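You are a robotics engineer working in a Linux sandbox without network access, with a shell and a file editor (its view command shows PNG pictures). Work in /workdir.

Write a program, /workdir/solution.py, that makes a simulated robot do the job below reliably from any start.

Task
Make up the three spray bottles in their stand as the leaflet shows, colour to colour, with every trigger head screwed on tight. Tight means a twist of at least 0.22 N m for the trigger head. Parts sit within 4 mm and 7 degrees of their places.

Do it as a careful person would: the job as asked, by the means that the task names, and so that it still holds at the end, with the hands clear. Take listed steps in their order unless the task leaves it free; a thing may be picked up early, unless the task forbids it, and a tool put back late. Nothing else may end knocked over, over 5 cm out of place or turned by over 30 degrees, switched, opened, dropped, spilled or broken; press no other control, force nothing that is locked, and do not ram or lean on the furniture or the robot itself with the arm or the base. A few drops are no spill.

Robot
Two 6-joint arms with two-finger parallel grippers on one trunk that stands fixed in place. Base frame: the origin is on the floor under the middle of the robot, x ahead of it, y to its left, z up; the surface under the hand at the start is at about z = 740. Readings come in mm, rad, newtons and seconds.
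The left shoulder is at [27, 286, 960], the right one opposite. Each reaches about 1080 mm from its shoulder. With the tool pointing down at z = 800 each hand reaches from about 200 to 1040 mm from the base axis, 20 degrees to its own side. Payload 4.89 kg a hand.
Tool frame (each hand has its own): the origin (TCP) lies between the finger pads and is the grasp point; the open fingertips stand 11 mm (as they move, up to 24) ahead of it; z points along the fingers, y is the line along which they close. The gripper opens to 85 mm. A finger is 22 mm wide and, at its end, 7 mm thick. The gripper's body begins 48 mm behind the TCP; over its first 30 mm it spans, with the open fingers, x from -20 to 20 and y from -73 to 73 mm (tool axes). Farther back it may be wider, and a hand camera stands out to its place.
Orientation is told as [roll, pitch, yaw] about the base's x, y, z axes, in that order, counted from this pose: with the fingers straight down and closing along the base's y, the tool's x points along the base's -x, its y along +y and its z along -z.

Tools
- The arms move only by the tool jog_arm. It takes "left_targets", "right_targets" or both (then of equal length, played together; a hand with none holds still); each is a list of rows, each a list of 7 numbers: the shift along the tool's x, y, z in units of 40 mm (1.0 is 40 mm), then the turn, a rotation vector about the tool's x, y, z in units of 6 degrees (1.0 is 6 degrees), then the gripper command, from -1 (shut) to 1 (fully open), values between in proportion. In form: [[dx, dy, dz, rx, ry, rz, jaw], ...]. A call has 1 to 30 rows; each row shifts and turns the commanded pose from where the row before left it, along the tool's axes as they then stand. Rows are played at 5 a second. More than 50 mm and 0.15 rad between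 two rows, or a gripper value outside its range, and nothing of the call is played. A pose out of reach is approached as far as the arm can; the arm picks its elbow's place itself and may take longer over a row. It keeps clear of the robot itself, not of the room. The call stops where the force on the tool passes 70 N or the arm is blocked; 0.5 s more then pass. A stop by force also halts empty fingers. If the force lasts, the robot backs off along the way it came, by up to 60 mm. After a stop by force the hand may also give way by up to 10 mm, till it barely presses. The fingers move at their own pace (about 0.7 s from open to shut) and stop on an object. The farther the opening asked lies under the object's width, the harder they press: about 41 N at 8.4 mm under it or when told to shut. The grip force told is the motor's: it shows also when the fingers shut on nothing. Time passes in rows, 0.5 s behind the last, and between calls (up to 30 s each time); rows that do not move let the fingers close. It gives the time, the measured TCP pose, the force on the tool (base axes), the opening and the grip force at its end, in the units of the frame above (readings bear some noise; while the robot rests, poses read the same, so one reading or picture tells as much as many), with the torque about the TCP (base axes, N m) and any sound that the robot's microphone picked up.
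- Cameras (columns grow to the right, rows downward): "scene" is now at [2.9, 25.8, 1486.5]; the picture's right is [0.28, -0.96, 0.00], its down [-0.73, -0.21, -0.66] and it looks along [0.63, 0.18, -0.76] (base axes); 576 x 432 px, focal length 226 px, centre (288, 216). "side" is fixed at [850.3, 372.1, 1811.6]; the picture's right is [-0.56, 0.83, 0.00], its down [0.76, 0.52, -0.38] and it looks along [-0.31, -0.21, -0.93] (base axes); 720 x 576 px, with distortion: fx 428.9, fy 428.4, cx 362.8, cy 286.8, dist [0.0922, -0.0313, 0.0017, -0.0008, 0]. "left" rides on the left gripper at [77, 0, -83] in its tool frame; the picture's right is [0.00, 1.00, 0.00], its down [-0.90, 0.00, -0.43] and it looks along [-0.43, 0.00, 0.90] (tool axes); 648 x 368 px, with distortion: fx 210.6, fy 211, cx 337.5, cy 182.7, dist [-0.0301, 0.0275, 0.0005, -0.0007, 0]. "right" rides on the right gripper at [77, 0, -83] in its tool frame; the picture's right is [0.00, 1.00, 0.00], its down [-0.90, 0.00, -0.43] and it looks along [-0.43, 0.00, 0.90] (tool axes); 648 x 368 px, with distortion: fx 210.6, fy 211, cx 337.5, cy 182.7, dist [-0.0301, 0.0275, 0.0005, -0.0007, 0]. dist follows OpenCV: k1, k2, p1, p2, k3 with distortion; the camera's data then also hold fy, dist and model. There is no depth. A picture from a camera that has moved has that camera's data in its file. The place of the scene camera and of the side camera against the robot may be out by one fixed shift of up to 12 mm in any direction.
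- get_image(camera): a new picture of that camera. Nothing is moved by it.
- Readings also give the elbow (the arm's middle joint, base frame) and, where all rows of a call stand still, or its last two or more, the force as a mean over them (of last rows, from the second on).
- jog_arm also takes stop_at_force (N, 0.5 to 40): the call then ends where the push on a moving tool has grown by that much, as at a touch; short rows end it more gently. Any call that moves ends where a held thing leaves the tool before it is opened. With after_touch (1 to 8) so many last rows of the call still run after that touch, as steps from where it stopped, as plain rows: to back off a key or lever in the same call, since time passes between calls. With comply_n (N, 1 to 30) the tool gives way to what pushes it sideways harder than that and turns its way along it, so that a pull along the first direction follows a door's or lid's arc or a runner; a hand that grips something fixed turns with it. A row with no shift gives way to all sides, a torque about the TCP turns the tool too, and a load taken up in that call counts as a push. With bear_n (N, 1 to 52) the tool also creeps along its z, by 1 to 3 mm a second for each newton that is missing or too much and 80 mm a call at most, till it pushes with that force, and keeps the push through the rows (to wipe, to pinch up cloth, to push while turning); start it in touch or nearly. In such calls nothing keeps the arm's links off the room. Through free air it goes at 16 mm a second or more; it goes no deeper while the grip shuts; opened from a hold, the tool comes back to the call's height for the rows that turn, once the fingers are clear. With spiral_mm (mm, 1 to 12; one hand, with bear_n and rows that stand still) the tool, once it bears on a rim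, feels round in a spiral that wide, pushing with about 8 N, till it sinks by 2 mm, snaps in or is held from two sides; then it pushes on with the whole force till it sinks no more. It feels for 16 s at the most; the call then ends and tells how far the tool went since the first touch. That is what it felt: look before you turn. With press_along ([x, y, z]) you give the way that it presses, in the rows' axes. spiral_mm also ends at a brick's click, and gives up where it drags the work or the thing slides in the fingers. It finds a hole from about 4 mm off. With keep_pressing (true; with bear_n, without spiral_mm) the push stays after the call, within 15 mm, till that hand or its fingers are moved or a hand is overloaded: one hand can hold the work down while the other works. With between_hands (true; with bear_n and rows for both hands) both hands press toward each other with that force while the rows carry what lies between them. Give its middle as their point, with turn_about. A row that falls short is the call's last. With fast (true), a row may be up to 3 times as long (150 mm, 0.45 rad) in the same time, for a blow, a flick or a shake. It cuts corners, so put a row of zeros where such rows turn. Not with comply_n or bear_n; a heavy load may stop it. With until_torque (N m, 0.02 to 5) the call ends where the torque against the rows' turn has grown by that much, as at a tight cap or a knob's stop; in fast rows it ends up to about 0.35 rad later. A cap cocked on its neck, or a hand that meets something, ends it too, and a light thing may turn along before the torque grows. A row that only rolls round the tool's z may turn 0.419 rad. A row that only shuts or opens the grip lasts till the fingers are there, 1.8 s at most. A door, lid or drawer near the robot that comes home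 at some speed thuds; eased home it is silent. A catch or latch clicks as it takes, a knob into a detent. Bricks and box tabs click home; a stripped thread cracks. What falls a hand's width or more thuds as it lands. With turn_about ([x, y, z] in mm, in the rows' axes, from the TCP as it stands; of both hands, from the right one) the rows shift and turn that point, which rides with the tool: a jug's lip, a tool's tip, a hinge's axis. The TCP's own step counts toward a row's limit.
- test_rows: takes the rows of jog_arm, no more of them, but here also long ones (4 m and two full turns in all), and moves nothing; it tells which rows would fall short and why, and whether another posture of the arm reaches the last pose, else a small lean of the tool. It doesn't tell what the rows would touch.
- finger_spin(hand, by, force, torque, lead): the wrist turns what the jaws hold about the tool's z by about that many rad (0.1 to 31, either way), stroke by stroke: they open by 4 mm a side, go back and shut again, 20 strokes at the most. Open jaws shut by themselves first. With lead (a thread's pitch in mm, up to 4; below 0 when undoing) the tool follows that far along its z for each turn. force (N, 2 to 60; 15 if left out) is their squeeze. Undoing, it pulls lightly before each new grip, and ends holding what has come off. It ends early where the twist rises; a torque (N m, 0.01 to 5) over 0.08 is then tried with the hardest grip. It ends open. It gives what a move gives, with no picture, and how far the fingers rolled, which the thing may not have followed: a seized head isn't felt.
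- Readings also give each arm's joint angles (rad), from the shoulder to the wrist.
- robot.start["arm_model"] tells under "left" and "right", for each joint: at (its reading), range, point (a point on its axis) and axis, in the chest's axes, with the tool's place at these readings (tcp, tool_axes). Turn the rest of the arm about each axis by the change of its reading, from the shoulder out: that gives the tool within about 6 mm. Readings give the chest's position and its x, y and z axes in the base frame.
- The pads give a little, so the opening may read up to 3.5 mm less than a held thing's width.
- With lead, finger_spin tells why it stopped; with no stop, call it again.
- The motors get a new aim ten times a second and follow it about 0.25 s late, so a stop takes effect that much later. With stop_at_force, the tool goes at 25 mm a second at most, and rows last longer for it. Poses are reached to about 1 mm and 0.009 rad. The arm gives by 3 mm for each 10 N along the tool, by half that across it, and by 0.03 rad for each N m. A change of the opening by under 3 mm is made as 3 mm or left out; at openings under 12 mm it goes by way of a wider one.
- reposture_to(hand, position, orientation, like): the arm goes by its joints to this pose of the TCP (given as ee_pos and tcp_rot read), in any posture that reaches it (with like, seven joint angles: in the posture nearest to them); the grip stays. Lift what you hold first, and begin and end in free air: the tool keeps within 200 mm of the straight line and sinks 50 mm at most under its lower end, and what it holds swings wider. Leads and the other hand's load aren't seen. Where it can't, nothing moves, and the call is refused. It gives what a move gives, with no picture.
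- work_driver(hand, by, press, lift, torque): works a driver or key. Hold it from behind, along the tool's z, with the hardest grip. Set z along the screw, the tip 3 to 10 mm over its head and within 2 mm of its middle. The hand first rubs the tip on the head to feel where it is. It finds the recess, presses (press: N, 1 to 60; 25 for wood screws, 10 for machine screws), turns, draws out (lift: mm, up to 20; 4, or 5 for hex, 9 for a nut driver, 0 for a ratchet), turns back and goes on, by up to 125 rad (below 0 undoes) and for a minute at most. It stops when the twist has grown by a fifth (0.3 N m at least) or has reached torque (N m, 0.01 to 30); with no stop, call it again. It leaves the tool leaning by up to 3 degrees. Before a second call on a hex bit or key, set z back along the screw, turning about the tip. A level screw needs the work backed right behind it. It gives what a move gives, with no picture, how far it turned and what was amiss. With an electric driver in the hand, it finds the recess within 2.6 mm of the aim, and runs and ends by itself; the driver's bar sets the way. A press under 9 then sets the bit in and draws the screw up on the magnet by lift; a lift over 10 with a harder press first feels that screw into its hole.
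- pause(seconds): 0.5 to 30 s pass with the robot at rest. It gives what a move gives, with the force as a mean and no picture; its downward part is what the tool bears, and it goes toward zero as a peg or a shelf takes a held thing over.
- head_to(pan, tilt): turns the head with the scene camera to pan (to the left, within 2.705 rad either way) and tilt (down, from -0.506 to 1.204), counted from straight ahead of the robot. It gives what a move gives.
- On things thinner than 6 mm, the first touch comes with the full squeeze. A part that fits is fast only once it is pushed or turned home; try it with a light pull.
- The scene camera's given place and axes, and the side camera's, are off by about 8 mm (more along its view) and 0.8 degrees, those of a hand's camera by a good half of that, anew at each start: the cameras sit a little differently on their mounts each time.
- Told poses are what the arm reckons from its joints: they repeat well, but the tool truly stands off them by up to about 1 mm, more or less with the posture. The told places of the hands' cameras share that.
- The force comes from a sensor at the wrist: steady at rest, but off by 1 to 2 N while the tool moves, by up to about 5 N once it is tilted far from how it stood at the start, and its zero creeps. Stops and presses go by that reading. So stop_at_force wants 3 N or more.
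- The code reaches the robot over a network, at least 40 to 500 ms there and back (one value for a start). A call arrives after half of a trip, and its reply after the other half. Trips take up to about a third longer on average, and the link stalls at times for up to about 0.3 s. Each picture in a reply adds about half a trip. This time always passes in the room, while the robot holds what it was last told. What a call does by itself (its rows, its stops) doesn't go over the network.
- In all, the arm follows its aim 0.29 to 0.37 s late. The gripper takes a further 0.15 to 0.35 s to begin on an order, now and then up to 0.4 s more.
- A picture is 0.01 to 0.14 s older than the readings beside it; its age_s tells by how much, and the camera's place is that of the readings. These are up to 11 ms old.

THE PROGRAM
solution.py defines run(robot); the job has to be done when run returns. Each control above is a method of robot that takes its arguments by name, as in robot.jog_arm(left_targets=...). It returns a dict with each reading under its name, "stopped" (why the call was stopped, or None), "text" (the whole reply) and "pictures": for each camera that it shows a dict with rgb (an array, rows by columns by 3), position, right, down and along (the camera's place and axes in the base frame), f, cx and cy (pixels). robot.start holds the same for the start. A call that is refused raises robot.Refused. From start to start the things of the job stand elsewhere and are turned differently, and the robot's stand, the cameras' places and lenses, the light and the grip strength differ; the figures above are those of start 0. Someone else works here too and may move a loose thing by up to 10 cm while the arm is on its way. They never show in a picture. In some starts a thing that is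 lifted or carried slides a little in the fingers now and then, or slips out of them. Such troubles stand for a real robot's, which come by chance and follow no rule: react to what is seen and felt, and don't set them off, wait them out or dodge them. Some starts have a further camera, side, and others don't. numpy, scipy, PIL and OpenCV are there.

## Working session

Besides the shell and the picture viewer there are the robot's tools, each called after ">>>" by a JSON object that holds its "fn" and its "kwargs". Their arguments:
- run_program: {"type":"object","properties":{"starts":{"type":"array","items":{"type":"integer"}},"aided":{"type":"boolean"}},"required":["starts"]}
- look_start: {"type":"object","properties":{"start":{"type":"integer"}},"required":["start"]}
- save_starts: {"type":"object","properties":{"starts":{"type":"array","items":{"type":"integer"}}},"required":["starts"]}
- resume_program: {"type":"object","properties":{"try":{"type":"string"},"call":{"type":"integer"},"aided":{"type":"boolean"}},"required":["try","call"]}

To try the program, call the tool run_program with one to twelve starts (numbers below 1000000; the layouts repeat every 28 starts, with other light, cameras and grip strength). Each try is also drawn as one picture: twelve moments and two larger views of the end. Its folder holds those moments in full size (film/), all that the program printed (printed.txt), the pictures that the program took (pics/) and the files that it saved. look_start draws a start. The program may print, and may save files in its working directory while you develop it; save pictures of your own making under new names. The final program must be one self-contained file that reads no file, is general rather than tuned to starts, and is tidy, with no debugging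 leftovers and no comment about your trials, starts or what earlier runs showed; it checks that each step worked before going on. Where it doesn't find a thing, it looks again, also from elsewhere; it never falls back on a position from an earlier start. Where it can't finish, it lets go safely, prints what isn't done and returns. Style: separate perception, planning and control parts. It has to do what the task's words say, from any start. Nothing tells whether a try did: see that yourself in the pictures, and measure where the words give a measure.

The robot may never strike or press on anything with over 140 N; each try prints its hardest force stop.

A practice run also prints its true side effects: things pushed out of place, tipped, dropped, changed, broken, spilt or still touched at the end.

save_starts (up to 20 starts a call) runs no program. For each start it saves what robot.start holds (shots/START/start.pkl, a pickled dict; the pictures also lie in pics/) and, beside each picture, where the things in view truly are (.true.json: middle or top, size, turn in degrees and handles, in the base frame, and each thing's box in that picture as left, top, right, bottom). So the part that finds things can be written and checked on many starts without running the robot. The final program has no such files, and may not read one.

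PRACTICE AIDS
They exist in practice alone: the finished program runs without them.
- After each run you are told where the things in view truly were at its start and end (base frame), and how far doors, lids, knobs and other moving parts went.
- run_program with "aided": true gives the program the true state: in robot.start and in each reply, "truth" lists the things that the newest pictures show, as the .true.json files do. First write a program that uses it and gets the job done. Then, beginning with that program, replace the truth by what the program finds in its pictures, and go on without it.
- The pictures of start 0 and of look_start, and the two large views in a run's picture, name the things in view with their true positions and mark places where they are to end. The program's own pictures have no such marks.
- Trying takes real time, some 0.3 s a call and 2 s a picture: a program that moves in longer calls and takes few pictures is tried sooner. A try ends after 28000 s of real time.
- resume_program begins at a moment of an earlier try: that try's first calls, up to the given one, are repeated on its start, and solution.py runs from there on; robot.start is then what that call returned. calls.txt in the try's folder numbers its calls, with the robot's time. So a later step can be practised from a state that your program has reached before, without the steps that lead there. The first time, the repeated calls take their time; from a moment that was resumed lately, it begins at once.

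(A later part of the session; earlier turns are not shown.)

```bash
cd /workdir/dev && cat wrap.py rp.py lib.py ed.py sf.py slides.py pl.py; cat lay.txt
```

```text
# ---- development wrapper (not part of the final program)
import pickle, time, traceback, builtins, os, glob
np.set_printoptions(suppress=True, linewidth=200, precision=2)
_KEY = {'stand': 'bottle stand', 'collar': 'warning collar', 'tube': 'dip tube', 'head': 'trigger head', 'red': 'washroom refill bottle', 'blue': 'glass refill bottle', 'green': 'counter refill bottle'}
class _D: lines = []; log = []; truth = []; t = 0; echo = False; n = 0
def dbg(*a):
    s = '%d %.0f ' % (_D.n, _D.t) + ' '.join(str(x) for x in a); _D.lines.append(s)
    if _D.echo: builtins.print(s)
def print(*a): dbg('!!', *a); builtins.print(_D.n, *a)
class Rec:
    def __init__(s, robot):
        s.robot, s.start, s.Refused = robot, robot.start, robot.Refused
        _D.log.append(('start', {}, robot.start))
    def __getattr__(s, name):
        def call(**kw):
            try: r = getattr(s.robot, name)(**kw)
            except s.Refused as e:
                _D.log.append((name, kw, str(e))); dbg('REFUSED', name, e); raise
            q = dict(r); q['pictures'] = {k: {a: b for a, b in p.items() if a != 'rgb'} for k, p in (r.get('pictures') or {}).items()}
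            _D.log.append((name, kw, q)); _D.t = r.get('t', _D.t); _D.n += 1
            if name == 'get_image': _D.truth = r.get('truth') or []
            if name == 'test_rows' and 'fall short' in r['text']: dbg('test_rows', r['text'][:220].replace('\n', ' '))
            if name == 'jog_arm':
                side = 'left' if 'left_targets' in kw else 'right'; o = {k: v for k, v in kw.items() if 'targets' not in k and k != 'press_along'}
                if r['stopped'] or r.get('heard') or 'until_torque' in o or 'spiral_mm' in o:
                    dbg('  jog', side[0], len(kw[side + '_targets']), o, r[side + '_ee_pos'], 'yaw %.1f' % np.degrees(r[side + '_tcp_rot'][2]), 'F', r[side + '_ft_force'], 'Tz', r[side + '_ft_torque'][2], 'o', r[side + '_opening'], (r['stopped'] or '')[:110], r.get('heard') or '')
            return r
        return call
def _err(part, pose):
    T = [t for t in _D.truth if t['name'] == _KEY.get(part.kind, _KEY.get(part.colour))]
    if pose is None: return 'None'
    m = apply(pose, part.shape.middle); s = '%s y%.0f t%.0f' % (m.round(1), yaw_of(pose), tilt_of(pose))
    if T:
        t = min(T, key=lambda t: np.linalg.norm(m - t['centre'])); s += ' err %s (y%.0f t%.0f)' % ((m - t['centre']).round(1), t['yaw'], t['tilt'])
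    return s
def _hook(cls, name, after=None, before=None):
    f = getattr(cls, name)
    def g(*a, **k):
        if before: before(*a, **k)
        r = f(*a, **k)
        if after: after(r, *a, **k)
        return r
    setattr(cls, name, g)
_fit = fit; _marks = []
def fit(*a, **k):
    r = _fit(*a, **k); _marks.append(r[1]); return r
_clear = lambda *a, **k: _marks.clear()
_mk = lambda: ' '.join('%.2f' % m for m in (_marks if len(_marks) < 5 else [_marks[0], max(_marks)])) + (' (%d fits)' % len(_marks) if len(_marks) > 4 else '')
_hook(Scene, 'look_closely', lambda r, s, p, t: dbg('close', p.name, r, _mk(), _err(p, p.pose)), _clear)
_hook(Scene, 'still_there', lambda r, s, p, v, e: dbg(' still', r, _mk(), _err(p, p.pose)), _clear)
_hook(Scene, 'sight_seat', lambda r, s, p, v: dbg(' seat', p.name, r, _mk(), _err(p, p.pose)), _clear)
_hook(Scene, 'sits', lambda r, s, p, t, v: dbg(' sits', r, _mk(), _err(p, t)), _clear)
_hook(Scene, 'take_in', lambda r, s, *a: dbg('take_in', 'missing', [p.name for p in s.parts if p.pose is None], len(s.clutter)))
_hook(Job, 'read_stand', lambda r, s: dbg('stand', s.pockets, _err(s.scene.stand, s.scene.stand.pose)))
_hook(Job, 'pick', None, lambda s, m, v: dbg('PICK', m.part.name, m.arm.side, 'g%d L%.0f cost %.1f' % (GRIPS[m.part.kind].index(m.grip), 180 - tilt_of(m.grasp), m.cost), '->', m.seat.name if m.seat else m.target[:2, 3].round(), 'SLIDE' * (len(m.lift) > 1)))
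_hook(Job, 'put', lambda r, s, m: dbg(' put', 'o %.1f' % m.arm.opening, 'rel target', (m.part.pose[:3, 3] - m.target[:3, 3]).round(1)))
_hook(Job, 'find', None, lambda s, p, n: dbg('FIND', p.name, n.round()))
_held, _rm = held_pose, read_marks
def held_pose(part, grasp, view, *a):
    _marks.clear(); r = _held(part, grasp, view, *a)
    dbg(' held', _mk(), None if r is None else 'd %s %s %s' % ((inverse(r) @ grasp)[:3, 3].round(1), rotation_between(r, grasp).round(1), _err(part, view.tool @ inverse(r)))); return r
def read_marks(*a):
    r = _rm(*a); dbg('marks', r[1], '%.1f' % r[2]); return r
_run = run
def run(robot):
    t = time.time()
    try: _run(Rec(robot))
    except Exception: print(traceback.format_exc()[-1500:])
    finally:
        builtins.print('calls', _D.n, 'robot s', round(_D.t), 'real s', round(time.time() - t))
        if not _D.echo:
            open('dbg.txt', 'w').write('\n'.join(_D.lines) + '\n'); pickle.dump(_D.log, open('log.pkl', 'wb'))
from lib import *
class Log:
    def __init__(s,run):
        s.dir=glob.glob(f'/workdir/runs/{run}*')[0]; s.log=pickle.load(open(s.dir+'/log.pkl','rb')); s.start=s.log[0][2]
        s.calls=[e for e in s.log[1:] if not isinstance(e[2],str)]
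        files=sorted((f for f in glob.glob(s.dir+'/pics/*.png') if not os.path.basename(f).startswith('000_')),key=lambda f:int(os.path.basename(f).split('_')[0]))
        s.pics=[n+1 for n,e in enumerate(s.calls) if e[0]=='get_image']; s.files=dict(zip(s.pics,files)); assert len(files)==len(s.pics),(len(files),len(s.pics))
        s.cams={k:Camera(s.start['pictures'][k]) for k in ('left','right')}; f=s.dir+'/cal.pkl'
        if os.path.exists(f):
            for k,x in pickle.load(open(f,'rb')).items(): s.cams[k].correction,s.cams[k].gain,s.cams[k].mount=x
        else:
            for k,c in s.cams.items():
                N=[n for n in s.pics if s.calls[n-1][1]['camera']==k][:3*len(SURVEY[k])]; c.calibrate([s.view(n) for i,n in enumerate(N) if i%3<2])
            pickle.dump({k:(c.correction,c.gain,c.mount) for k,c in s.cams.items()},open(f,'wb'))
    def view(s,n):
        n=max(k for k in s.pics if k<=n); name,kw,r=s.calls[n-1]; side=kw['camera']; p=dict(r['pictures'][side]); p['rgb']=cv2.imread(s.files[n])[:,:,::-1].copy()
        q=next(e[2] for e in s.calls[n-1::-1] if side+'_ee_pos' in e[2])
        v=View(s.cams[side],p,tool_pose(q[side+'_ee_pos'],*np.degrees(q[side+'_tcp_rot'])[::-1]),q[side+'_opening']); v.truth=r.get('truth') or []; v.n=n; return v
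    def views(s,a,b): return [s.view(n) for n in s.pics if a<=n<=b]
KEY = {'stand': 'bottle stand', 'collar': 'warning collar', 'tube': 'dip tube', 'head': 'trigger head', 'red': 'washroom refill bottle', 'blue': 'glass refill bottle', 'green': 'counter refill bottle'}
def true_pose(v,key,shape,near=None):
    T=[t for t in v.truth if t['name']==KEY[key]]; t=min(T,key=lambda t:np.linalg.norm(np.subtract(t['centre'],v.tool[:3,3] if near is None else near)))
    return shift(*t['centre'])@turn(z=t['yaw'])@shift(*-shape.middle)
def full(v,things=(),s=1.0,gain=1.0):
    im=cv2.resize((np.clip(v.rgb*gain*.8,0,1)**.8*255).astype(np.uint8),None,fx=s,fy=s,interpolation=cv2.INTER_CUBIC)
    for shape,pose in things:
        c=contour(shape,pose,v,spacing=5/s)
        if c is not None:
            for q in (c[1]+.5)*s-.5: cv2.circle(im,tuple((q*16).astype(int)),12,(255,0,255),-1,cv2.LINE_AA,4)
    return im
import pickle,glob,os,sys,time,json
_d=os.path.dirname(os.path.abspath(__file__))
for _f in sorted(glob.glob(_d+'/p[0-9]_*.py')): exec(compile(open(_f).read(),_f,'exec'))
np.set_printoptions(suppress=True,linewidth=200,precision=2)
def tool_of(p):
    T=np.eye(4)
    if 'tool' in p: T[:3,3],T[:3,:3]=p['tool']; return T
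    C=np.eye(4); C[:3,:3]=Rotation.from_matrix(np.column_stack([p['right'],p['down'],p['along']])).as_matrix(); C[:3,3]=p['position']
    a=unit(np.array([-0.4304,0,0.9026])); M=np.eye(4); M[:3,:3]=np.column_stack([[0,1,0],np.cross(a,[0,1,0]),a]); M[:3,3]=76.87,0,-82.87
    return C@inverse(M)
def load(run,keep=lambda p:True,cal=lambda p:p['tag'] in('cal','cal0','cal1'),redo=False):
    S=pickle.load(open(f'/workdir/runs/{run}/shots.pkl','rb')); cams={}; V=[]
    for p in S:
        c=cams.setdefault(p['cam'],None) or Camera(p); cams[p['cam']]=c
        v=View(c,p,tool_of(p),p.get('opening',85)); v.tag=p['tag']; v.p=p; V.append(v)
    f=f'/workdir/runs/{run}/cal.pkl'
    if os.path.exists(f) and not redo:
        for k,(a,b) in pickle.load(open(f,'rb')).items(): cams[k].correction,cams[k].gain=a,b; cams[k].mount=np.mean([inverse(v.tool)@v.told for v in V if v.camera is cams[k]],axis=0)
    else:
        for k,c in cams.items(): c.calibrate([v for v in V if v.camera is c and cal(v.p)])
        pickle.dump({k:(c.correction,c.gain) for k,c in cams.items()},open(f,'wb'))
    for v in V: v.settle()
    return [v for v in V if keep(v.p)]
def truth(V):
    T=[]
    for v in V:
        for t in v.p.get('truth') or []:
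            if 'centre' in t and not any(t['name']==u['name'] and np.linalg.norm(np.subtract(t['centre'],u['centre']))<8 for u in T): T.append(t)
    return T
def tile(ims,cols,f='/workdir/dev/m.png'):
    h=max(i.shape[0] for i in ims); w=max(i.shape[1] for i in ims); rows=(len(ims)+cols-1)//cols
    M=np.zeros((rows*h,cols*w,3),np.uint8)
    for k,i in enumerate(ims):
        if i.ndim==2: i=np.dstack([i]*3)
        M[k//cols*h:k//cols*h+i.shape[0],k%cols*w:k%cols*w+i.shape[1]]=i
    cv2.imwrite(f,M[:,:,::-1])
RUNS=sorted(os.path.basename(r) for r in glob.glob('/workdir/runs/012_*'))
def crop(v,things,centre,half,s=4,gain=1.0):
    px=v.project(np.array(centre,float))[0]; o=np.round(px-half).astype(int)
    M=np.array([[s,0,-s*(o[0]-.5)-.5],[0,s,-s*(o[1]-.5)-.5]],float)
    im=cv2.warpAffine((np.clip(v.rgb*gain*.8,0,1)**.8*255).astype(np.uint8),M,(int(2*half*s),)*2,flags=cv2.INTER_CUBIC)
    for shape,pose in things:
        c=contour(shape,pose,v,spacing=8/s)
        if c is None: continue
        for q in c[1]@M[:,:2].T+M[:,2]: cv2.circle(im,tuple((q*16).astype(int)),12,(255,0,255),-1,cv2.LINE_AA,4)
    return im
def show(shape,pose,V,n=5,size=300,gain=1.0,fill=1.15):
    c=apply(pose,shape.middle); out=[]
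    for v in nearest_views(V,c,n) if n else V:
        half=max(10,int(shape.radius*fill*210/v.project(c)[1])); out.append(crop(v,[(shape,pose)],c,half,size/2/half,gain))
    return out
def pz(shape,pose): return '%s yaw %.1f tilt %.1f'%(apply(pose,shape.middle).round(1),yaw_of(pose),tilt_of(pose))
def sub(f,a,b):
    s=open(f).read(); assert s.count(a)==1,(f,a,s.count(a)); open(f,'w').write(s.replace(a,b))
def between(f,a,b,new):
    s=open(f).read(); assert s.count(a)==1,(f,a,s.count(a)); i=s.index(a); j=s.index(b,i+1) if b else len(s); open(f,'w').write(s[:i]+new+s[j:])
P1,P2,P3,P4,P5,P6='p1_common.py p2_shapes.py p3_perception.py p4_planning.py p5_control.py p6_job.py'.split()
"""shape fitting: parameters + one pose per group of views"""
from rp import *
import inspect
src=open('p3_perception.py').read(); a=src.index('def contour('); b=src.index('def find_edges')
exec(src[a:b].replace('def contour(','def contour2(').replace('shape.colours[pieces[side]][seen]) if','shape.colours[pieces[side]][seen],start[side][seen],end[side][seen],share[seen]) if'))
def shapefit(make,p0,sig,groups,reaches=(4,3,2,2,2,2,2,2),play=(.6,.6,.6,.5,.5,1)):
    """groups: list of [colour, pose, views]"""
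    p=np.array(p0,float); P=len(p); G=len(groups); moved=np.zeros(P+6*G); st=1/np.r_[sig,np.tile(play,G)]**2
    for reach in reaches:
        N=np.diag(st); r=-st*moved; marks=[]
        dV=np.array([make(p+.1*np.eye(P)[k],'red').vertices-make(p,'red').vertices for k in range(P)])/.1
        for g,(col,pose,views) in enumerate(groups):
            sh=make(p,col); c=apply(pose,sh.middle)
            for v in views:
                s=contour2(sh,pose,v)
                if s is None: continue
                pts,spots,nor,cols,i,j,sr=s; off,q=find_edges(v,spots,nor,cols,reach)
                sl=nor@v.matrix[:2,:3]-np.outer((nor*spots).sum(1),v.matrix[2,:3]); sl/=v.project(pts)[1][:,None]
                d=(dV[:,i]*(1-sr)+dV[:,j]*sr)@pose[:3,:3].T
                J=np.zeros((len(pts),len(moved))); J[:,:P]=(d*sl).sum(2).T; J[:,P+6*g:P+6*g+6]=np.c_[sl,np.cross(pts-c,sl)*DEG]
                w=q/(1+(off/(reach*.45))**2)*4/reach**2*.5
                N+=(J.T*w)@J; r+=(J.T*w)@off; marks.append(np.mean(q*np.exp(-.5*(off/.8)**2)))
        step=np.linalg.solve(N,r); moved+=step; p+=step[:P]
        for g,grp in enumerate(groups):
            c=apply(grp[1],make(p,'red').middle); s=step[P+6*g:P+6*g+6]; grp[1]=shift(*(c+s[:3]))@turn(*s[3:])@shift(*-c)@grp[1]
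        print(reach,'%.3f'%np.mean(marks),p.round(1))
    print('sd',np.sqrt(np.diag(np.linalg.inv(N)))[:P].round(2)); print('pose moves',moved[P:].reshape(-1,6).round(1))
    return p
def gather(L,key,shape,a,b,far=300,upright=True):
    G={}
    for v in L.views(a,b):
        for t in v.truth:
            if t['name']==KEY[key] and (t['tilt']<2 or not upright) and np.linalg.norm(t['centre']-v.eye)<far:
                G.setdefault(tuple(t['centre'])+(t['yaw'],),[key if key in COLOURS else None,shift(*t['centre'])@turn(z=t['yaw'])@shift(*-shape.middle),[]])[2].append(v)
    return list(G.values())
# true centre of the held thing in the tool frame, at each picture between closing and opening
from rp import *
for run in sys.argv[1:]:
    L=Log(run); last=None; out=[]
    for n in L.pics:
        name,kw,r=L.calls[n-1]; side=kw['camera']; q=next(e[2] for e in L.calls[n-1::-1] if side+'_ee_pos' in e[2])
        T=tool_pose(q[side+'_ee_pos'],*np.degrees(q[side+'_tcp_rot'])[::-1]); held=q[side+'_grasp_force']>10
        ts=[t for t in r.get('truth') or [] if t['name'] in KEY.values() and 'stand' not in t['name']]
        if not ts: continue
        if not held: last=(T,ts); first=True; continue
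        def loc(T,t): return apply(inverse(T),t['centre'])
        best=min(((np.linalg.norm(loc(T,t)-loc(last[0],u))+.2*np.linalg.norm(loc(T,t)),t,u) for t in ts for u in last[1] if t['name']==u['name']),key=lambda x:x[0],default=None)
        if best is None: continue
        _,t,u=best; d=loc(T,t)-loc(last[0],u); s='%d %s d%s t%d>%d F%.0f'%(n,t['name'][:4],d.round(0).astype(int),u['tilt'],t['tilt'],q[side+'_grasp_force'])
        if first: out.append(s)
        first=False
    print(run,' | '.join(out))
from lib import *
class A:
    def __init__(s,side,st):
        s.side=side; s.kinematics=Kinematics(st['arm_model'][side],np.array(st['chest position'])); s.pose=tool_pose((380,760 if side=='left' else -700,1150))
def setup(r):
    st=pickle.load(open(f'../shots/{r[9:]}/start.pkl','rb')); S=Scene(); P,S.clutter,S.spots=pickle.load(open(f'../runs/{r}/scene.pkl','rb'))
    for p,q in zip(S.parts,P): p.pose=q
    S.sift_clutter()
    return S,Planner(S,[A(s,st) for s in ('left','right')])
def md(m):
    if m is None: return 'NONE'
    k=GRIPS[m.part.kind].index(m.grip)
    return '%s g%d L%d c%.1f%s%s'%(m.arm.side[0],k,180-tilt_of(m.grasp),m.cost,' ->%s'%m.target[:2,3].round().astype(int) if not m.seat else '',' SLIDE' if len(m.lift)>1 else '')
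if __name__=='__main__':
< truncated lines 228-244 >
...rint(' ',part.name,' '.join(o),'%.0fs'%(time.time()-t),end=';')
    B=list(S.bottles.values())
    for b,x in zip(B,POCKETS): do(b,S.stand,[S.stand.pose@shift(x,0,13)@turn(z=a) for a in (0,180)])
    for b,c in zip(B,S.collars): do(c,b,[b.pose@shift(z=146)@turn(z=a) for a in range(0,360,30)])
    for b,c in zip(B[::-1],sorted(S.tubes,key=lambda t:t.pose[0,3])[::-1]): do(c,b,[b.pose@shift(z=13.3)@turn(z=a) for a in range(0,360,30)])
    for b,c in zip(B,S.heads.values()): do(c,b,[b.pose@shift(z=159.7)@turn(z=13)])
    print()
== 0 4 [608.1, 145.8, 1089.2] [567.2, -264.7, 1114.4] [0.283, 0.855]
 | bottle(604,227,763 y-91 t0) | counter(446,251,826 y86 t0) | dip(475,-194,835 y-90 t0) (571,-194) (666,-195) | glass(796,571,826 y160 t0) | spray(849,214,873 y-92 t0) | trigger(439,121,757 y55 t94) (541,-97,782 y125 t0) (646,-136,765 y-99 t94) | warning(355,353,745 y157 t0) (369,234,745 y-174 t0) (428,620,751 y154 t15) | washroom(535,555,834 y-90 t0)
== 1 4 [540.4, 150.0, 1083.3] [581.0, -380.2, 1067.3] [0.22, 0.986]
   ?? {'name': 'yellow display tray left inner wall', 'centre': [655.0, -431.0, 741.0], 'handles': [[655.0, -412.0, 741.0]], 'moves': 'turns', 'axis': [1.0, 0.0, 0.0], 'pivot': [655.0, -457.0, 741.0], 'now': 0.0, 'shut_open': [90.0, 0.0]}
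 | bottle(522,159,763 y-89 t0) | counter(386,285,826 y7 t0) | dip(357,-233,835 y-86 t0) (452,-226) (546,-220) | glass(417,205,826 y141 t0) | trigger(330,57,757 y-140 t94) (445,-120,782 y-176 t0) (638,-134,757 y89 t94) | warning(439,600,745 y-95 t0) (523,582,745 y128 t0) (643,554,751 y-137 t14) | washroom(485,505,834 y-90 t0)
== 2 4 [474.5, 0.1, 1139.9] [398.9, -439.9, 1114.2] [0.237, 1.037]
 | bottle(448,60,763 y-92 t0) | counter(390,633,762 y-162 t90) | dip(322,-315,835 y-86 t0) (417,-307) (511,-300) | glass(564,263,834 y-89 t0) | spray(746,49,873 y-102 t0) | trigger(412,-248,764 y-86 t0) (240,-249,760 y-176 t85) (451,-223,782 y3 t0) (583,-337,762 y-83 t105) | warning(255,171,745 y74 t0) (331,135,745 y170 t0) (332,201,745 y168 t0) | washroom(435,405,834 y-90 t0)
== 3 4 [555.3, 71.7, 1072.5] [623.2, -493.4, 1075.6] [0.23, 0.963]
   ?? {'name': 'yellow display tray left outer wall', 'centre': [655.0, -490.0, 741.0], 'moves': 'turns', 'axis': [1.0, 0.0, 0.0], 'pivot': [655.0, -517.0, 741.0], 'now': 0.0, 'shut_open': [90.0, 0.0]}
   ?? {'name': 'yellow display tray left wall top', 'centre': [655.0, -460.0, 741.0], 'moves': 'turns', 'axis': [1.0, 0.0, 0.0], 'pivot': [655.0, -464.0, 741.0], 'now': 0.0, 'shut_open': [90.0, 0.0]}
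 | bottle(540,154,763 y-90 t0) | counter(300,264,826 y-27 t0) | dip(381,-236,835 y-87 t0) (476,-231) (571,-227) | glass(695,586,826 y-176 t0) | trigger(307,-230,759 y-177 t84) (484,-160,782 y-75 t0) (644,-140,757 y41 t94) | warning(407,174,745 y-94 t0) (442,314,745 y-135 t0) (551,369,753 y150 t0) | washroom(485,505,834 y-90 t0)
== 4 4 [559.9, 25.0, 1076.1] [643.4, -475.8, 1064.4] [0.234, 0.895]
   ?? {'name': 'yellow display tray left inner wall', 'centre': [705.0, -531.0, 741.0], 'handles': [[705.0, -513.0, 741.0]], 'moves': 'turns', 'axis': [1.0, 0.0, 0.0], 'pivot': [705.0, -557.0, 741.0], 'now': 0.0, 'shut_open': [90.0, 0.0]}
 | bottle(511,39,763 y-46 t0) | counter(338,576,772 y17 t91) | dip(440,-300,835 y-90 t0) (535,-300) (630,-300) | glass(758,318,826 y113 t0) | trigger(385,-169,762 y-169 t105) (535,-194,782 y180 t0) (729,-328,759 y46 t90) | warning(438,235,745 y169 t0) (631,469,751 y32 t15) (651,250,751 y-178 t15) | washroom(535,405,834 y-90 t0)
== 5 4 [613.0, 246.1, 1137.0] [478.6, -291.1, 1136.6] [0.37, 0.983]
 | bottle(509,220,763 y-92 t0) | counter(364,195,826 y172 t0) | dip(343,-193,835 y-89 t0) (438,-190) (533,-188) | glass(571,471,834 y-32 t0) | spray(734,173,873 y-98 t0) | trigger(295,-31,762 y115 t105) (436,-84,782 y-179 t0) (633,-171,757 y-29 t87) | warning(271,606,750 y-78 t13) (276,538,751 y-93 t15) (278,421,751 y-162 t15) | washroom(435,555,834 y-90 t0)
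== 6 4 [473.6, 23.0, 1118.5] [585.8, -372.0, 1121.6] [0.173, 0.909]
   ?? {'name': 'yellow display tray left inner wall', 'centre': [655.0, -481.0, 741.0], 'handles': [[655.0, -462.0, 741.0]], 'moves': 'turns', 'axis': [1.0, 0.0, 0.0], 'pivot': [655.0, -507.0, 741.0], 'now': 0.0, 'shut_open': [90.0, 0.0]}
 | bottle(541,118,763 y100 t0) | counter(316,265,826 y-79 t0) | dip(379,-272,835 y-94 t0) (474,-279) (569,-286) | glass(808,482,826 y-159 t0) | trigger(301,19,757 y163 t94) (482,-173,782 y176 t0) (673,-258,757 y116 t94) | warning(407,197,745 y175 t0) (429,538,745 y104 t0) (525,536,745 y-43 t0) | washroom(485,455,834 y-90 t0)
== 7 4 [474.1, 18.4, 1110.2] [490.4, -486.6, 1043.9] [0.007, 1.004]
   ?? {'name': 'yellow display tray left front ear', 'centre': [561.0, -589.0, 741.0], 'handles': [[565.0, -563.0, 741.0]], 'moves': 'turns', 'axis': [1.0, 0.0, 0.0], 'pivot': [559.0, -620.0, 741.0], 'now': 0.0, 'shut_open': [90.0, 0.0]}
 | bottle(484,70,763 y-91 t0) | counter(418,294,834 y138 t0) | dip(377,-303,835 y-87 t0) (473,-297) (567,-291) | glass(710,421,762 y-83 t90) | trigger(286,-173,760 y-148 t89) (369,-387,757 y-103 t87) (466,-191,782 y-177 t0) | warning(373,162,745 y-42 t0) (376,81,745 y-28 t0) (394,484,745 y-159 t0) | washroom(470,396,834 y-90 t0)
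== 8 4 [619.5, 271.5, 1129.6] [539.5, -153.1, 1038.2] [0.36, 0.951]
 | bottle(549,249,763 y-93 t0) | counter(326,426,826 y10 t0) | dip(390,-100,835 y-90 t0) (485,-100) (580,-100) | glass(587,787,765 y162 t88) | trigger(485,-40,764 y-90 t0) (326,128,757 y159 t94) (429,-152,762 y-93 t105) (511,-53,765 y-29 t94) | warning(338,321,745 y86 t0) (430,324,745 y147 t0) (714,613,745 y-135 t0) | washroom(458,542,834 y-180 t0)
== 9 4 [569.8, 211.3, 1042.9] [637.5, -278.4, 1086.3] [0.278, 0.892]
 | bottle(641,158,763 y-91 t0) | counter(665,674,762 y146 t90) | dip(465,-207,835 y-86 t0) (560,-200) (655,-193) | glass(455,585,826 y-17 t0) | trigger(556,-140,764 y-86 t0) (553,-94,782 y-176 t0) (647,-87,782 y-176 t0) (742,-183,760 y4 t86) | warning(419,195,745 y174 t0) (522,144,745 y-92 t0) (654,432,753 y8 t0) | washroom(535,419,834 y-141 t0)
== 10 4 [602.6, 219.9, 1063.2] [534.5, -262.9, 1040.3] [0.337, 0.942]
 | bottle(590,151,763 y-99 t0) | counter(474,606,826 y-48 t0) | dip(415,-213,835 y-91 t0) (510,-214) (605,-215) | glass(816,429,772 y-97 t91) | trigger(511,-154,764 y-91 t0) (360,-114,762 y176 t105) (421,126,757 y48 t94) (522,-110,782 y-86 t0) | warning(352,352,745 y47 t0) (466,253,745 y-140 t0) (469,351,751 y51 t16) | washroom(584,429,834 y-166 t0)
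== 11 4 [547.6, 116.5, 1085.9] [523.9, -359.7, 1102.0] [0.154, 0.963]
 | bottle(525,111,763 y-93 t0) | counter(584,640,772 y-154 t91) | dip(406,-287,835 y-93 t0) (501,-292) (596,-298) | glass(616,195,826 y91 t0) | spray(767,116,873 y-94 t0) | trigger(318,-314,760 y174 t101) (402,170,757 y45 t94) (460,-226,765 y0 t94) | warning(347,377,753 y106 t0) (360,304,752 y163 t18) (587,322,753 y-164 t0) | washroom(485,455,834 y-90 t0)
== 12 4 [625.3, 178.9, 1040.2] [521.7, -205.5, 1090.1] [0.318, 0.965]
 | bottle(509,214,763 y-93 t0) | counter(663,578,826 y18 t0) | dip(301,-151,835 y-91 t0) (396,-153) (491,-154) | glass(696,515,762 y126 t90) | spray(745,158,873 y-107 t0) | trigger(265,42,758 y63 t84) (438,-30,765 y-149 t94) (513,-52,782 y1 t0) | warning(278,546,752 y99 t17) (329,402,751 y129 t16) (359,205,745 y-106 t0) | washroom(435,555,834 y-90 t0)
== 13 4 [548.9, 113.8, 1119.2] [559.9, -417.2, 1057.0] [0.18, 1.005]
   ?? {'name': 'yellow display tray left inner wall', 'centre': [605.0, -431.0, 741.0], 'handles': [[605.0, -413.0, 741.0]], 'moves': 'turns', 'axis': [1.0, 0.0, 0.0], 'pivot': [605.0, -457.0, 741.0], 'now': 0.0, 'shut_open': [90.0, 0.0]}
 | bottle(448,158,763 y-90 t0) | counter(310,223,826 y117 t0) | dip(335,-211,835 y-87 t0) (430,-205) (525,-200) | glass(627,519,826 y78 t0) | trigger(272,-125,762 y28 t91) (351,-293,757 y93 t94) (424,-99,782 y-177 t0) | warning(313,566,750 y156 t12) (325,33,745 y113 t0) (552,352,750 y-32 t11) | washroom(422,505,834 y-84 t0)
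== 14 4 [552.4, 95.9, 1085.8] [471.1, -486.9, 1040.1] [0.131, 0.902]
   ?? {'name': 'yellow display tray left front ear', 'centre': [611.0, -589.0, 741.0], 'handles': [[615.0, -563.0, 741.0]], 'moves': 'turns', 'axis': [1.0, 0.0, 0.0], 'pivot': [609.0, -620.0, 741.0], 'now': 0.0, 'shut_open': [90.0, 0.0]}
 | bottle(601,51,763 y-91 t0) | counter(823,459,826 y105 t0) | dip(400,-319,835 y-90 t0) (495,-319) (590,-319) | glass(577,506,826 y-10 t0) | spray(796,28,873 y-93 t0) | trigger(338,-127,758 y95 t90) (411,25,757 y48 t94) (495,-212,782 y-180 t0) | warning(386,435,753 y-105 t0) (419,178,745 y141 t0) (688,311,753 y80 t21) | washroom(535,405,834 y-90 t0)
== 15 4 [520.1, 210.0, 1061.0] [603.0, -262.6, 1114.7] [0.281, 0.995]
 | bottle(461,180,763 y21 t0) | counter(449,348,826 y-140 t0) | dip(377,-143,835 y-94 t0) (472,-149) (567,-155) | glass(596,425,834 y37 t0) | spray(777,241,873 y-98 t0) | trigger(283,-162,760 y-125 t89) (479,-43,782 y176 t0) (644,-98,762 y-25 t105) | warning(359,488,753 y-56 t0) (636,653,745 y-11 t0) (685,516,745 y-125 t0) | washroom(485,555,834 y-90 t0)
== 16 4 [548.6, 114.4, 1139.3] [505.2, -362.4, 1066.8] [0.129, 0.958]
 | bottle(550,102,763 y-89 t0) | counter(659,271,826 y107 t0) | dip(396,-247,835 y-93 t0) (491,-251) (586,-256) | glass(379,237,826 y-62 t0) | trigger(494,-192,764 y-93 t0) (342,-329,757 y-102 t90) (496,-145,782 y177 t0) (531,-305,762 y-93 t90) | warning(456,280,745 y-69 t0) (596,555,745 y-130 t0) (690,407,752 y102 t19) | washroom(535,455,834 y-90 t0)
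== 17 4 [543.6, 136.3, 1083.9] [633.0, -373.8, 1089.7] [0.286, 0.901]
   ?? {'name': 'yellow display tray left front ear', 'centre': [611.0, -439.0, 741.0], 'handles': [[615.0, -413.0, 741.0]], 'moves': 'turns', 'axis': [1.0, 0.0, 0.0], 'pivot': [609.0, -470.0, 741.0], 'now': 0.0, 'shut_open': [90.0, 0.0]}
 | bottle(536,177,763 y-91 t0) | counter(366,399,834 y-160 t0) | dip(408,-181,835 y-91 t0) (503,-183) (598,-185) | glass(752,479,762 y84 t90) | trigger(413,-72,782 y-45 t0) (506,-76,782 y179 t0) (621,17,757 y25 t95) | warning(355,294,745 y172 t0) (391,209,745 y-132 t0) (472,635,745 y-112 t0) | washroom(515,524,834 y-91 t0)
== 18 4 [556.0, 68.0, 1062.7] [507.3, -388.6, 1066.2] [0.25, 1.035]
 | bottle(484,121,763 y-97 t0) | counter(277,137,826 y51 t0) | dip(325,-249,835 y-91 t0) (420,-250) (515,-251) | glass(300,242,826 y144 t0) | spray(758,118,873 y-83 t0) | trigger(318,-98,764 y-22 t94) (400,-326,760 y-31 t89) (466,-202,765 y-180 t94) | warning(263,558,745 y-47 t0) (273,469,751 y-81 t14) (303,386,753 y23 t0) | washroom(435,455,834 y-90 t0)
== 19 4 [547.9, 118.7, 1049.5] [627.0, -504.5, 1076.1] [-0.002, 0.871]
   ?? {'name': 'yellow display tray left front ear', 'centre': [661.0, -589.0, 741.0], 'handles': [[665.0, -563.0, 741.0]], 'moves': 'turns', 'axis': [1.0, 0.0, 0.0], 'pivot': [659.0, -620.0, 741.0], 'now': 0.0, 'shut_open': [90.0, 0.0]}
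 | bottle(615,67,763 y-91 t0) | counter(470,138,826 y-166 t0) | dip(490,-300,835 y-90 t0) (585,-300) (680,-300) | glass(845,321,826 y-99 t0) | trigger(574,-372,760 y-90 t86) (585,-193,782 y-180 t0) (665,-158,765 y-74 t94) | warning(425,284,751 y118 t15) (497,-14,745 y172 t0) (719,209,745 y97 t0) | washroom(585,405,834 y-90 t0)
== 20 4 [621.4, 286.9, 1136.9] [540.4, -148.2, 1038.2] [0.246, 0.904]
 | bottle(525,264,763 y-82 t0) | counter(496,784,762 y-178 t90) | dip(390,-100,835 y-90 t0) (485,-100) (580,-100) | glass(788,643,762 y-152 t90) | trigger(485,-40,764 y-90 t0) (387,118,757 y15 t94) (443,-166,761 y-101 t102) (485,6,782 y180 t0) | warning(342,332,745 y154 t0) (382,247,745 y-157 t0) (560,685,745 y177 t0) | washroom(479,602,834 y-91 t0)
== 21 4 [546.0, 235.3, 1110.7] [517.3, -216.1, 1102.5] [0.438, 1.012]
 | bottle(498,197,763 y-95 t0) | counter(319,651,826 y113 t0) | dip(392,-153,835 y-90 t0) (487,-152) (582,-152) | glass(355,281,826 y122 t0) | spray(793,207,873 y-84 t0) | trigger(325,28,758 y100 t84) (335,141,757 y-40 t94) (529,-74,765 y19 t94) | warning(291,372,745 y-21 t0) (384,404,752 y-71 t18) (645,488,751 y-169 t15) | washroom(485,555,834 y-90 t0)
== 22 4 [553.9, 83.2, 1045.1] [567.8, -396.9, 1127.1] [0.084, 0.852]
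 | bottle(583,105,763 y-88 t0) | counter(496,178,762 y17 t90) | dip(510,-293,835 y-87 t0) (605,-288) (700,-283) | glass(826,465,826 y88 t0) | spray(872,98,873 y-91 t0) | trigger(456,-171,762 y140 t90) (599,-182,782 y-177 t0) (795,-198,757 y3 t88) | warning(473,-23,745 y55 t0) (693,292,750 y31 t12) (732,462,751 y-78 t16) | washroom(574,448,834 y-87 t0)
== 23 4 [672.1, 296.7, 1055.1] [650.9, -327.0, 1091.2] [0.279, 0.852]
 | bottle(643,198,763 y-92 t0) | counter(494,343,826 y-80 t0) | dip(529,-192,835 y-88 t0) (624,-189) (719,-185) | glass(869,545,772 y84 t91) | spray(899,255,873 y-77 t0) | trigger(500,111,757 y121 t94) (620,-82,782 y-178 t0) (738,-125,764 y-22 t94) | warning(484,426,753 y-22 t0) (487,250,745 y111 t0) (703,424,753 y-76 t0) | washroom(584,556,834 y-92 t0)
== 24 4 [540.0, 149.9, 1099.8] [522.4, -344.7, 1094.2] [0.316, 0.97]
 | bottle(460,210,763 y-90 t0) | counter(708,627,762 y-97 t90) | dip(346,-175,835 y-93 t0) (441,-180) (536,-185) | glass(653,451,826 y-111 t0) | spray(726,164,873 y-93 t0) | trigger(304,15,757 y-171 t94) (438,-126,765 y-72 t94) (574,-11,760 y94 t89) | warning(282,436,753 y6 t0) (336,290,745 y12 t0) (364,151,745 y-146 t0) | washroom(422,549,834 y-89 t0)
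== 25 4 [587.8, 285.7, 1039.6] [536.9, -162.1, 1043.1] [0.304, 0.925]
 | bottle(631,265,763 y109 t0) | counter(466,302,826 y32 t0) | dip(466,-98,835 y-94 t0) (561,-105) (656,-112) | glass(834,612,762 y-100 t90) | spray(865,220,873 y-92 t0) | trigger(565,-46,764 y-94 t0) (393,-17,758 y176 t86) (471,193,757 y126 t94) (569,1,782 y176 t0) | warning(426,634,751 y147 t15) (522,707,745 y-72 t0) (662,680,750 y31 t11) | washroom(624,519,834 y-74 t0)
== 26 4 [560.3, 11.3, 1091.0] [368.4, -476.9, 1087.8] [0.073, 0.969]
   ?? {'name': 'yellow display tray left front ear', 'centre': [511.0, -589.0, 741.0], 'handles': [[515.0, -563.0, 741.0]], 'moves': 'turns', 'axis': [1.0, 0.0, 0.0], 'pivot': [509.0, -620.0, 741.0], 'now': 0.0, 'shut_open': [90.0, 0.0]}
 | bottle(415,70,763 y-110 t0) | counter(391,280,834 y-171 t0) | dip(314,-319,835 y-96 t0) (408,-328) (503,-337) | glass(758,318,826 y8 t0) | spray(736,43,873 y-87 t0) | trigger(242,-217,759 y-176 t92) (390,-248,782 y-166 t0) (517,-198,765 y84 t97) | warning(240,319,745 y-63 t0) (256,456,745 y157 t0) (665,318,745 y-140 t0) | washroom(435,405,834 y-90 t0)
== 27 4 [535.1, 167.2, 1114.2] [575.0, -282.6, 1093.6] [0.438, 0.988]
   ?? {'name': 'yellow display tray left inner wall', 'centre': [605.0, -381.0, 741.0], 'handles': [[605.0, -363.0, 741.0]], 'moves': 'turns', 'axis': [1.0, 0.0, 0.0], 'pivot': [605.0, -407.0, 741.0], 'now': 0.0, 'shut_open': [90.0, 0.0]}
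 | bottle(499,228,763 y-91 t0) | counter(400,726,762 y-149 t90) | dip(309,-173,835 y-96 t0) (403,-184) (498,-194) | glass(687,460,773 y-122 t91) | trigger(270,6,759 y84 t86) (438,-98,782 y-168 t0) (593,-166,760 y-31 t100) | warning(253,461,745 y-82 t0) (398,172,745 y-81 t0) (401,264,745 y66 t0) | washroom(435,555,834 y-90 t0)
```

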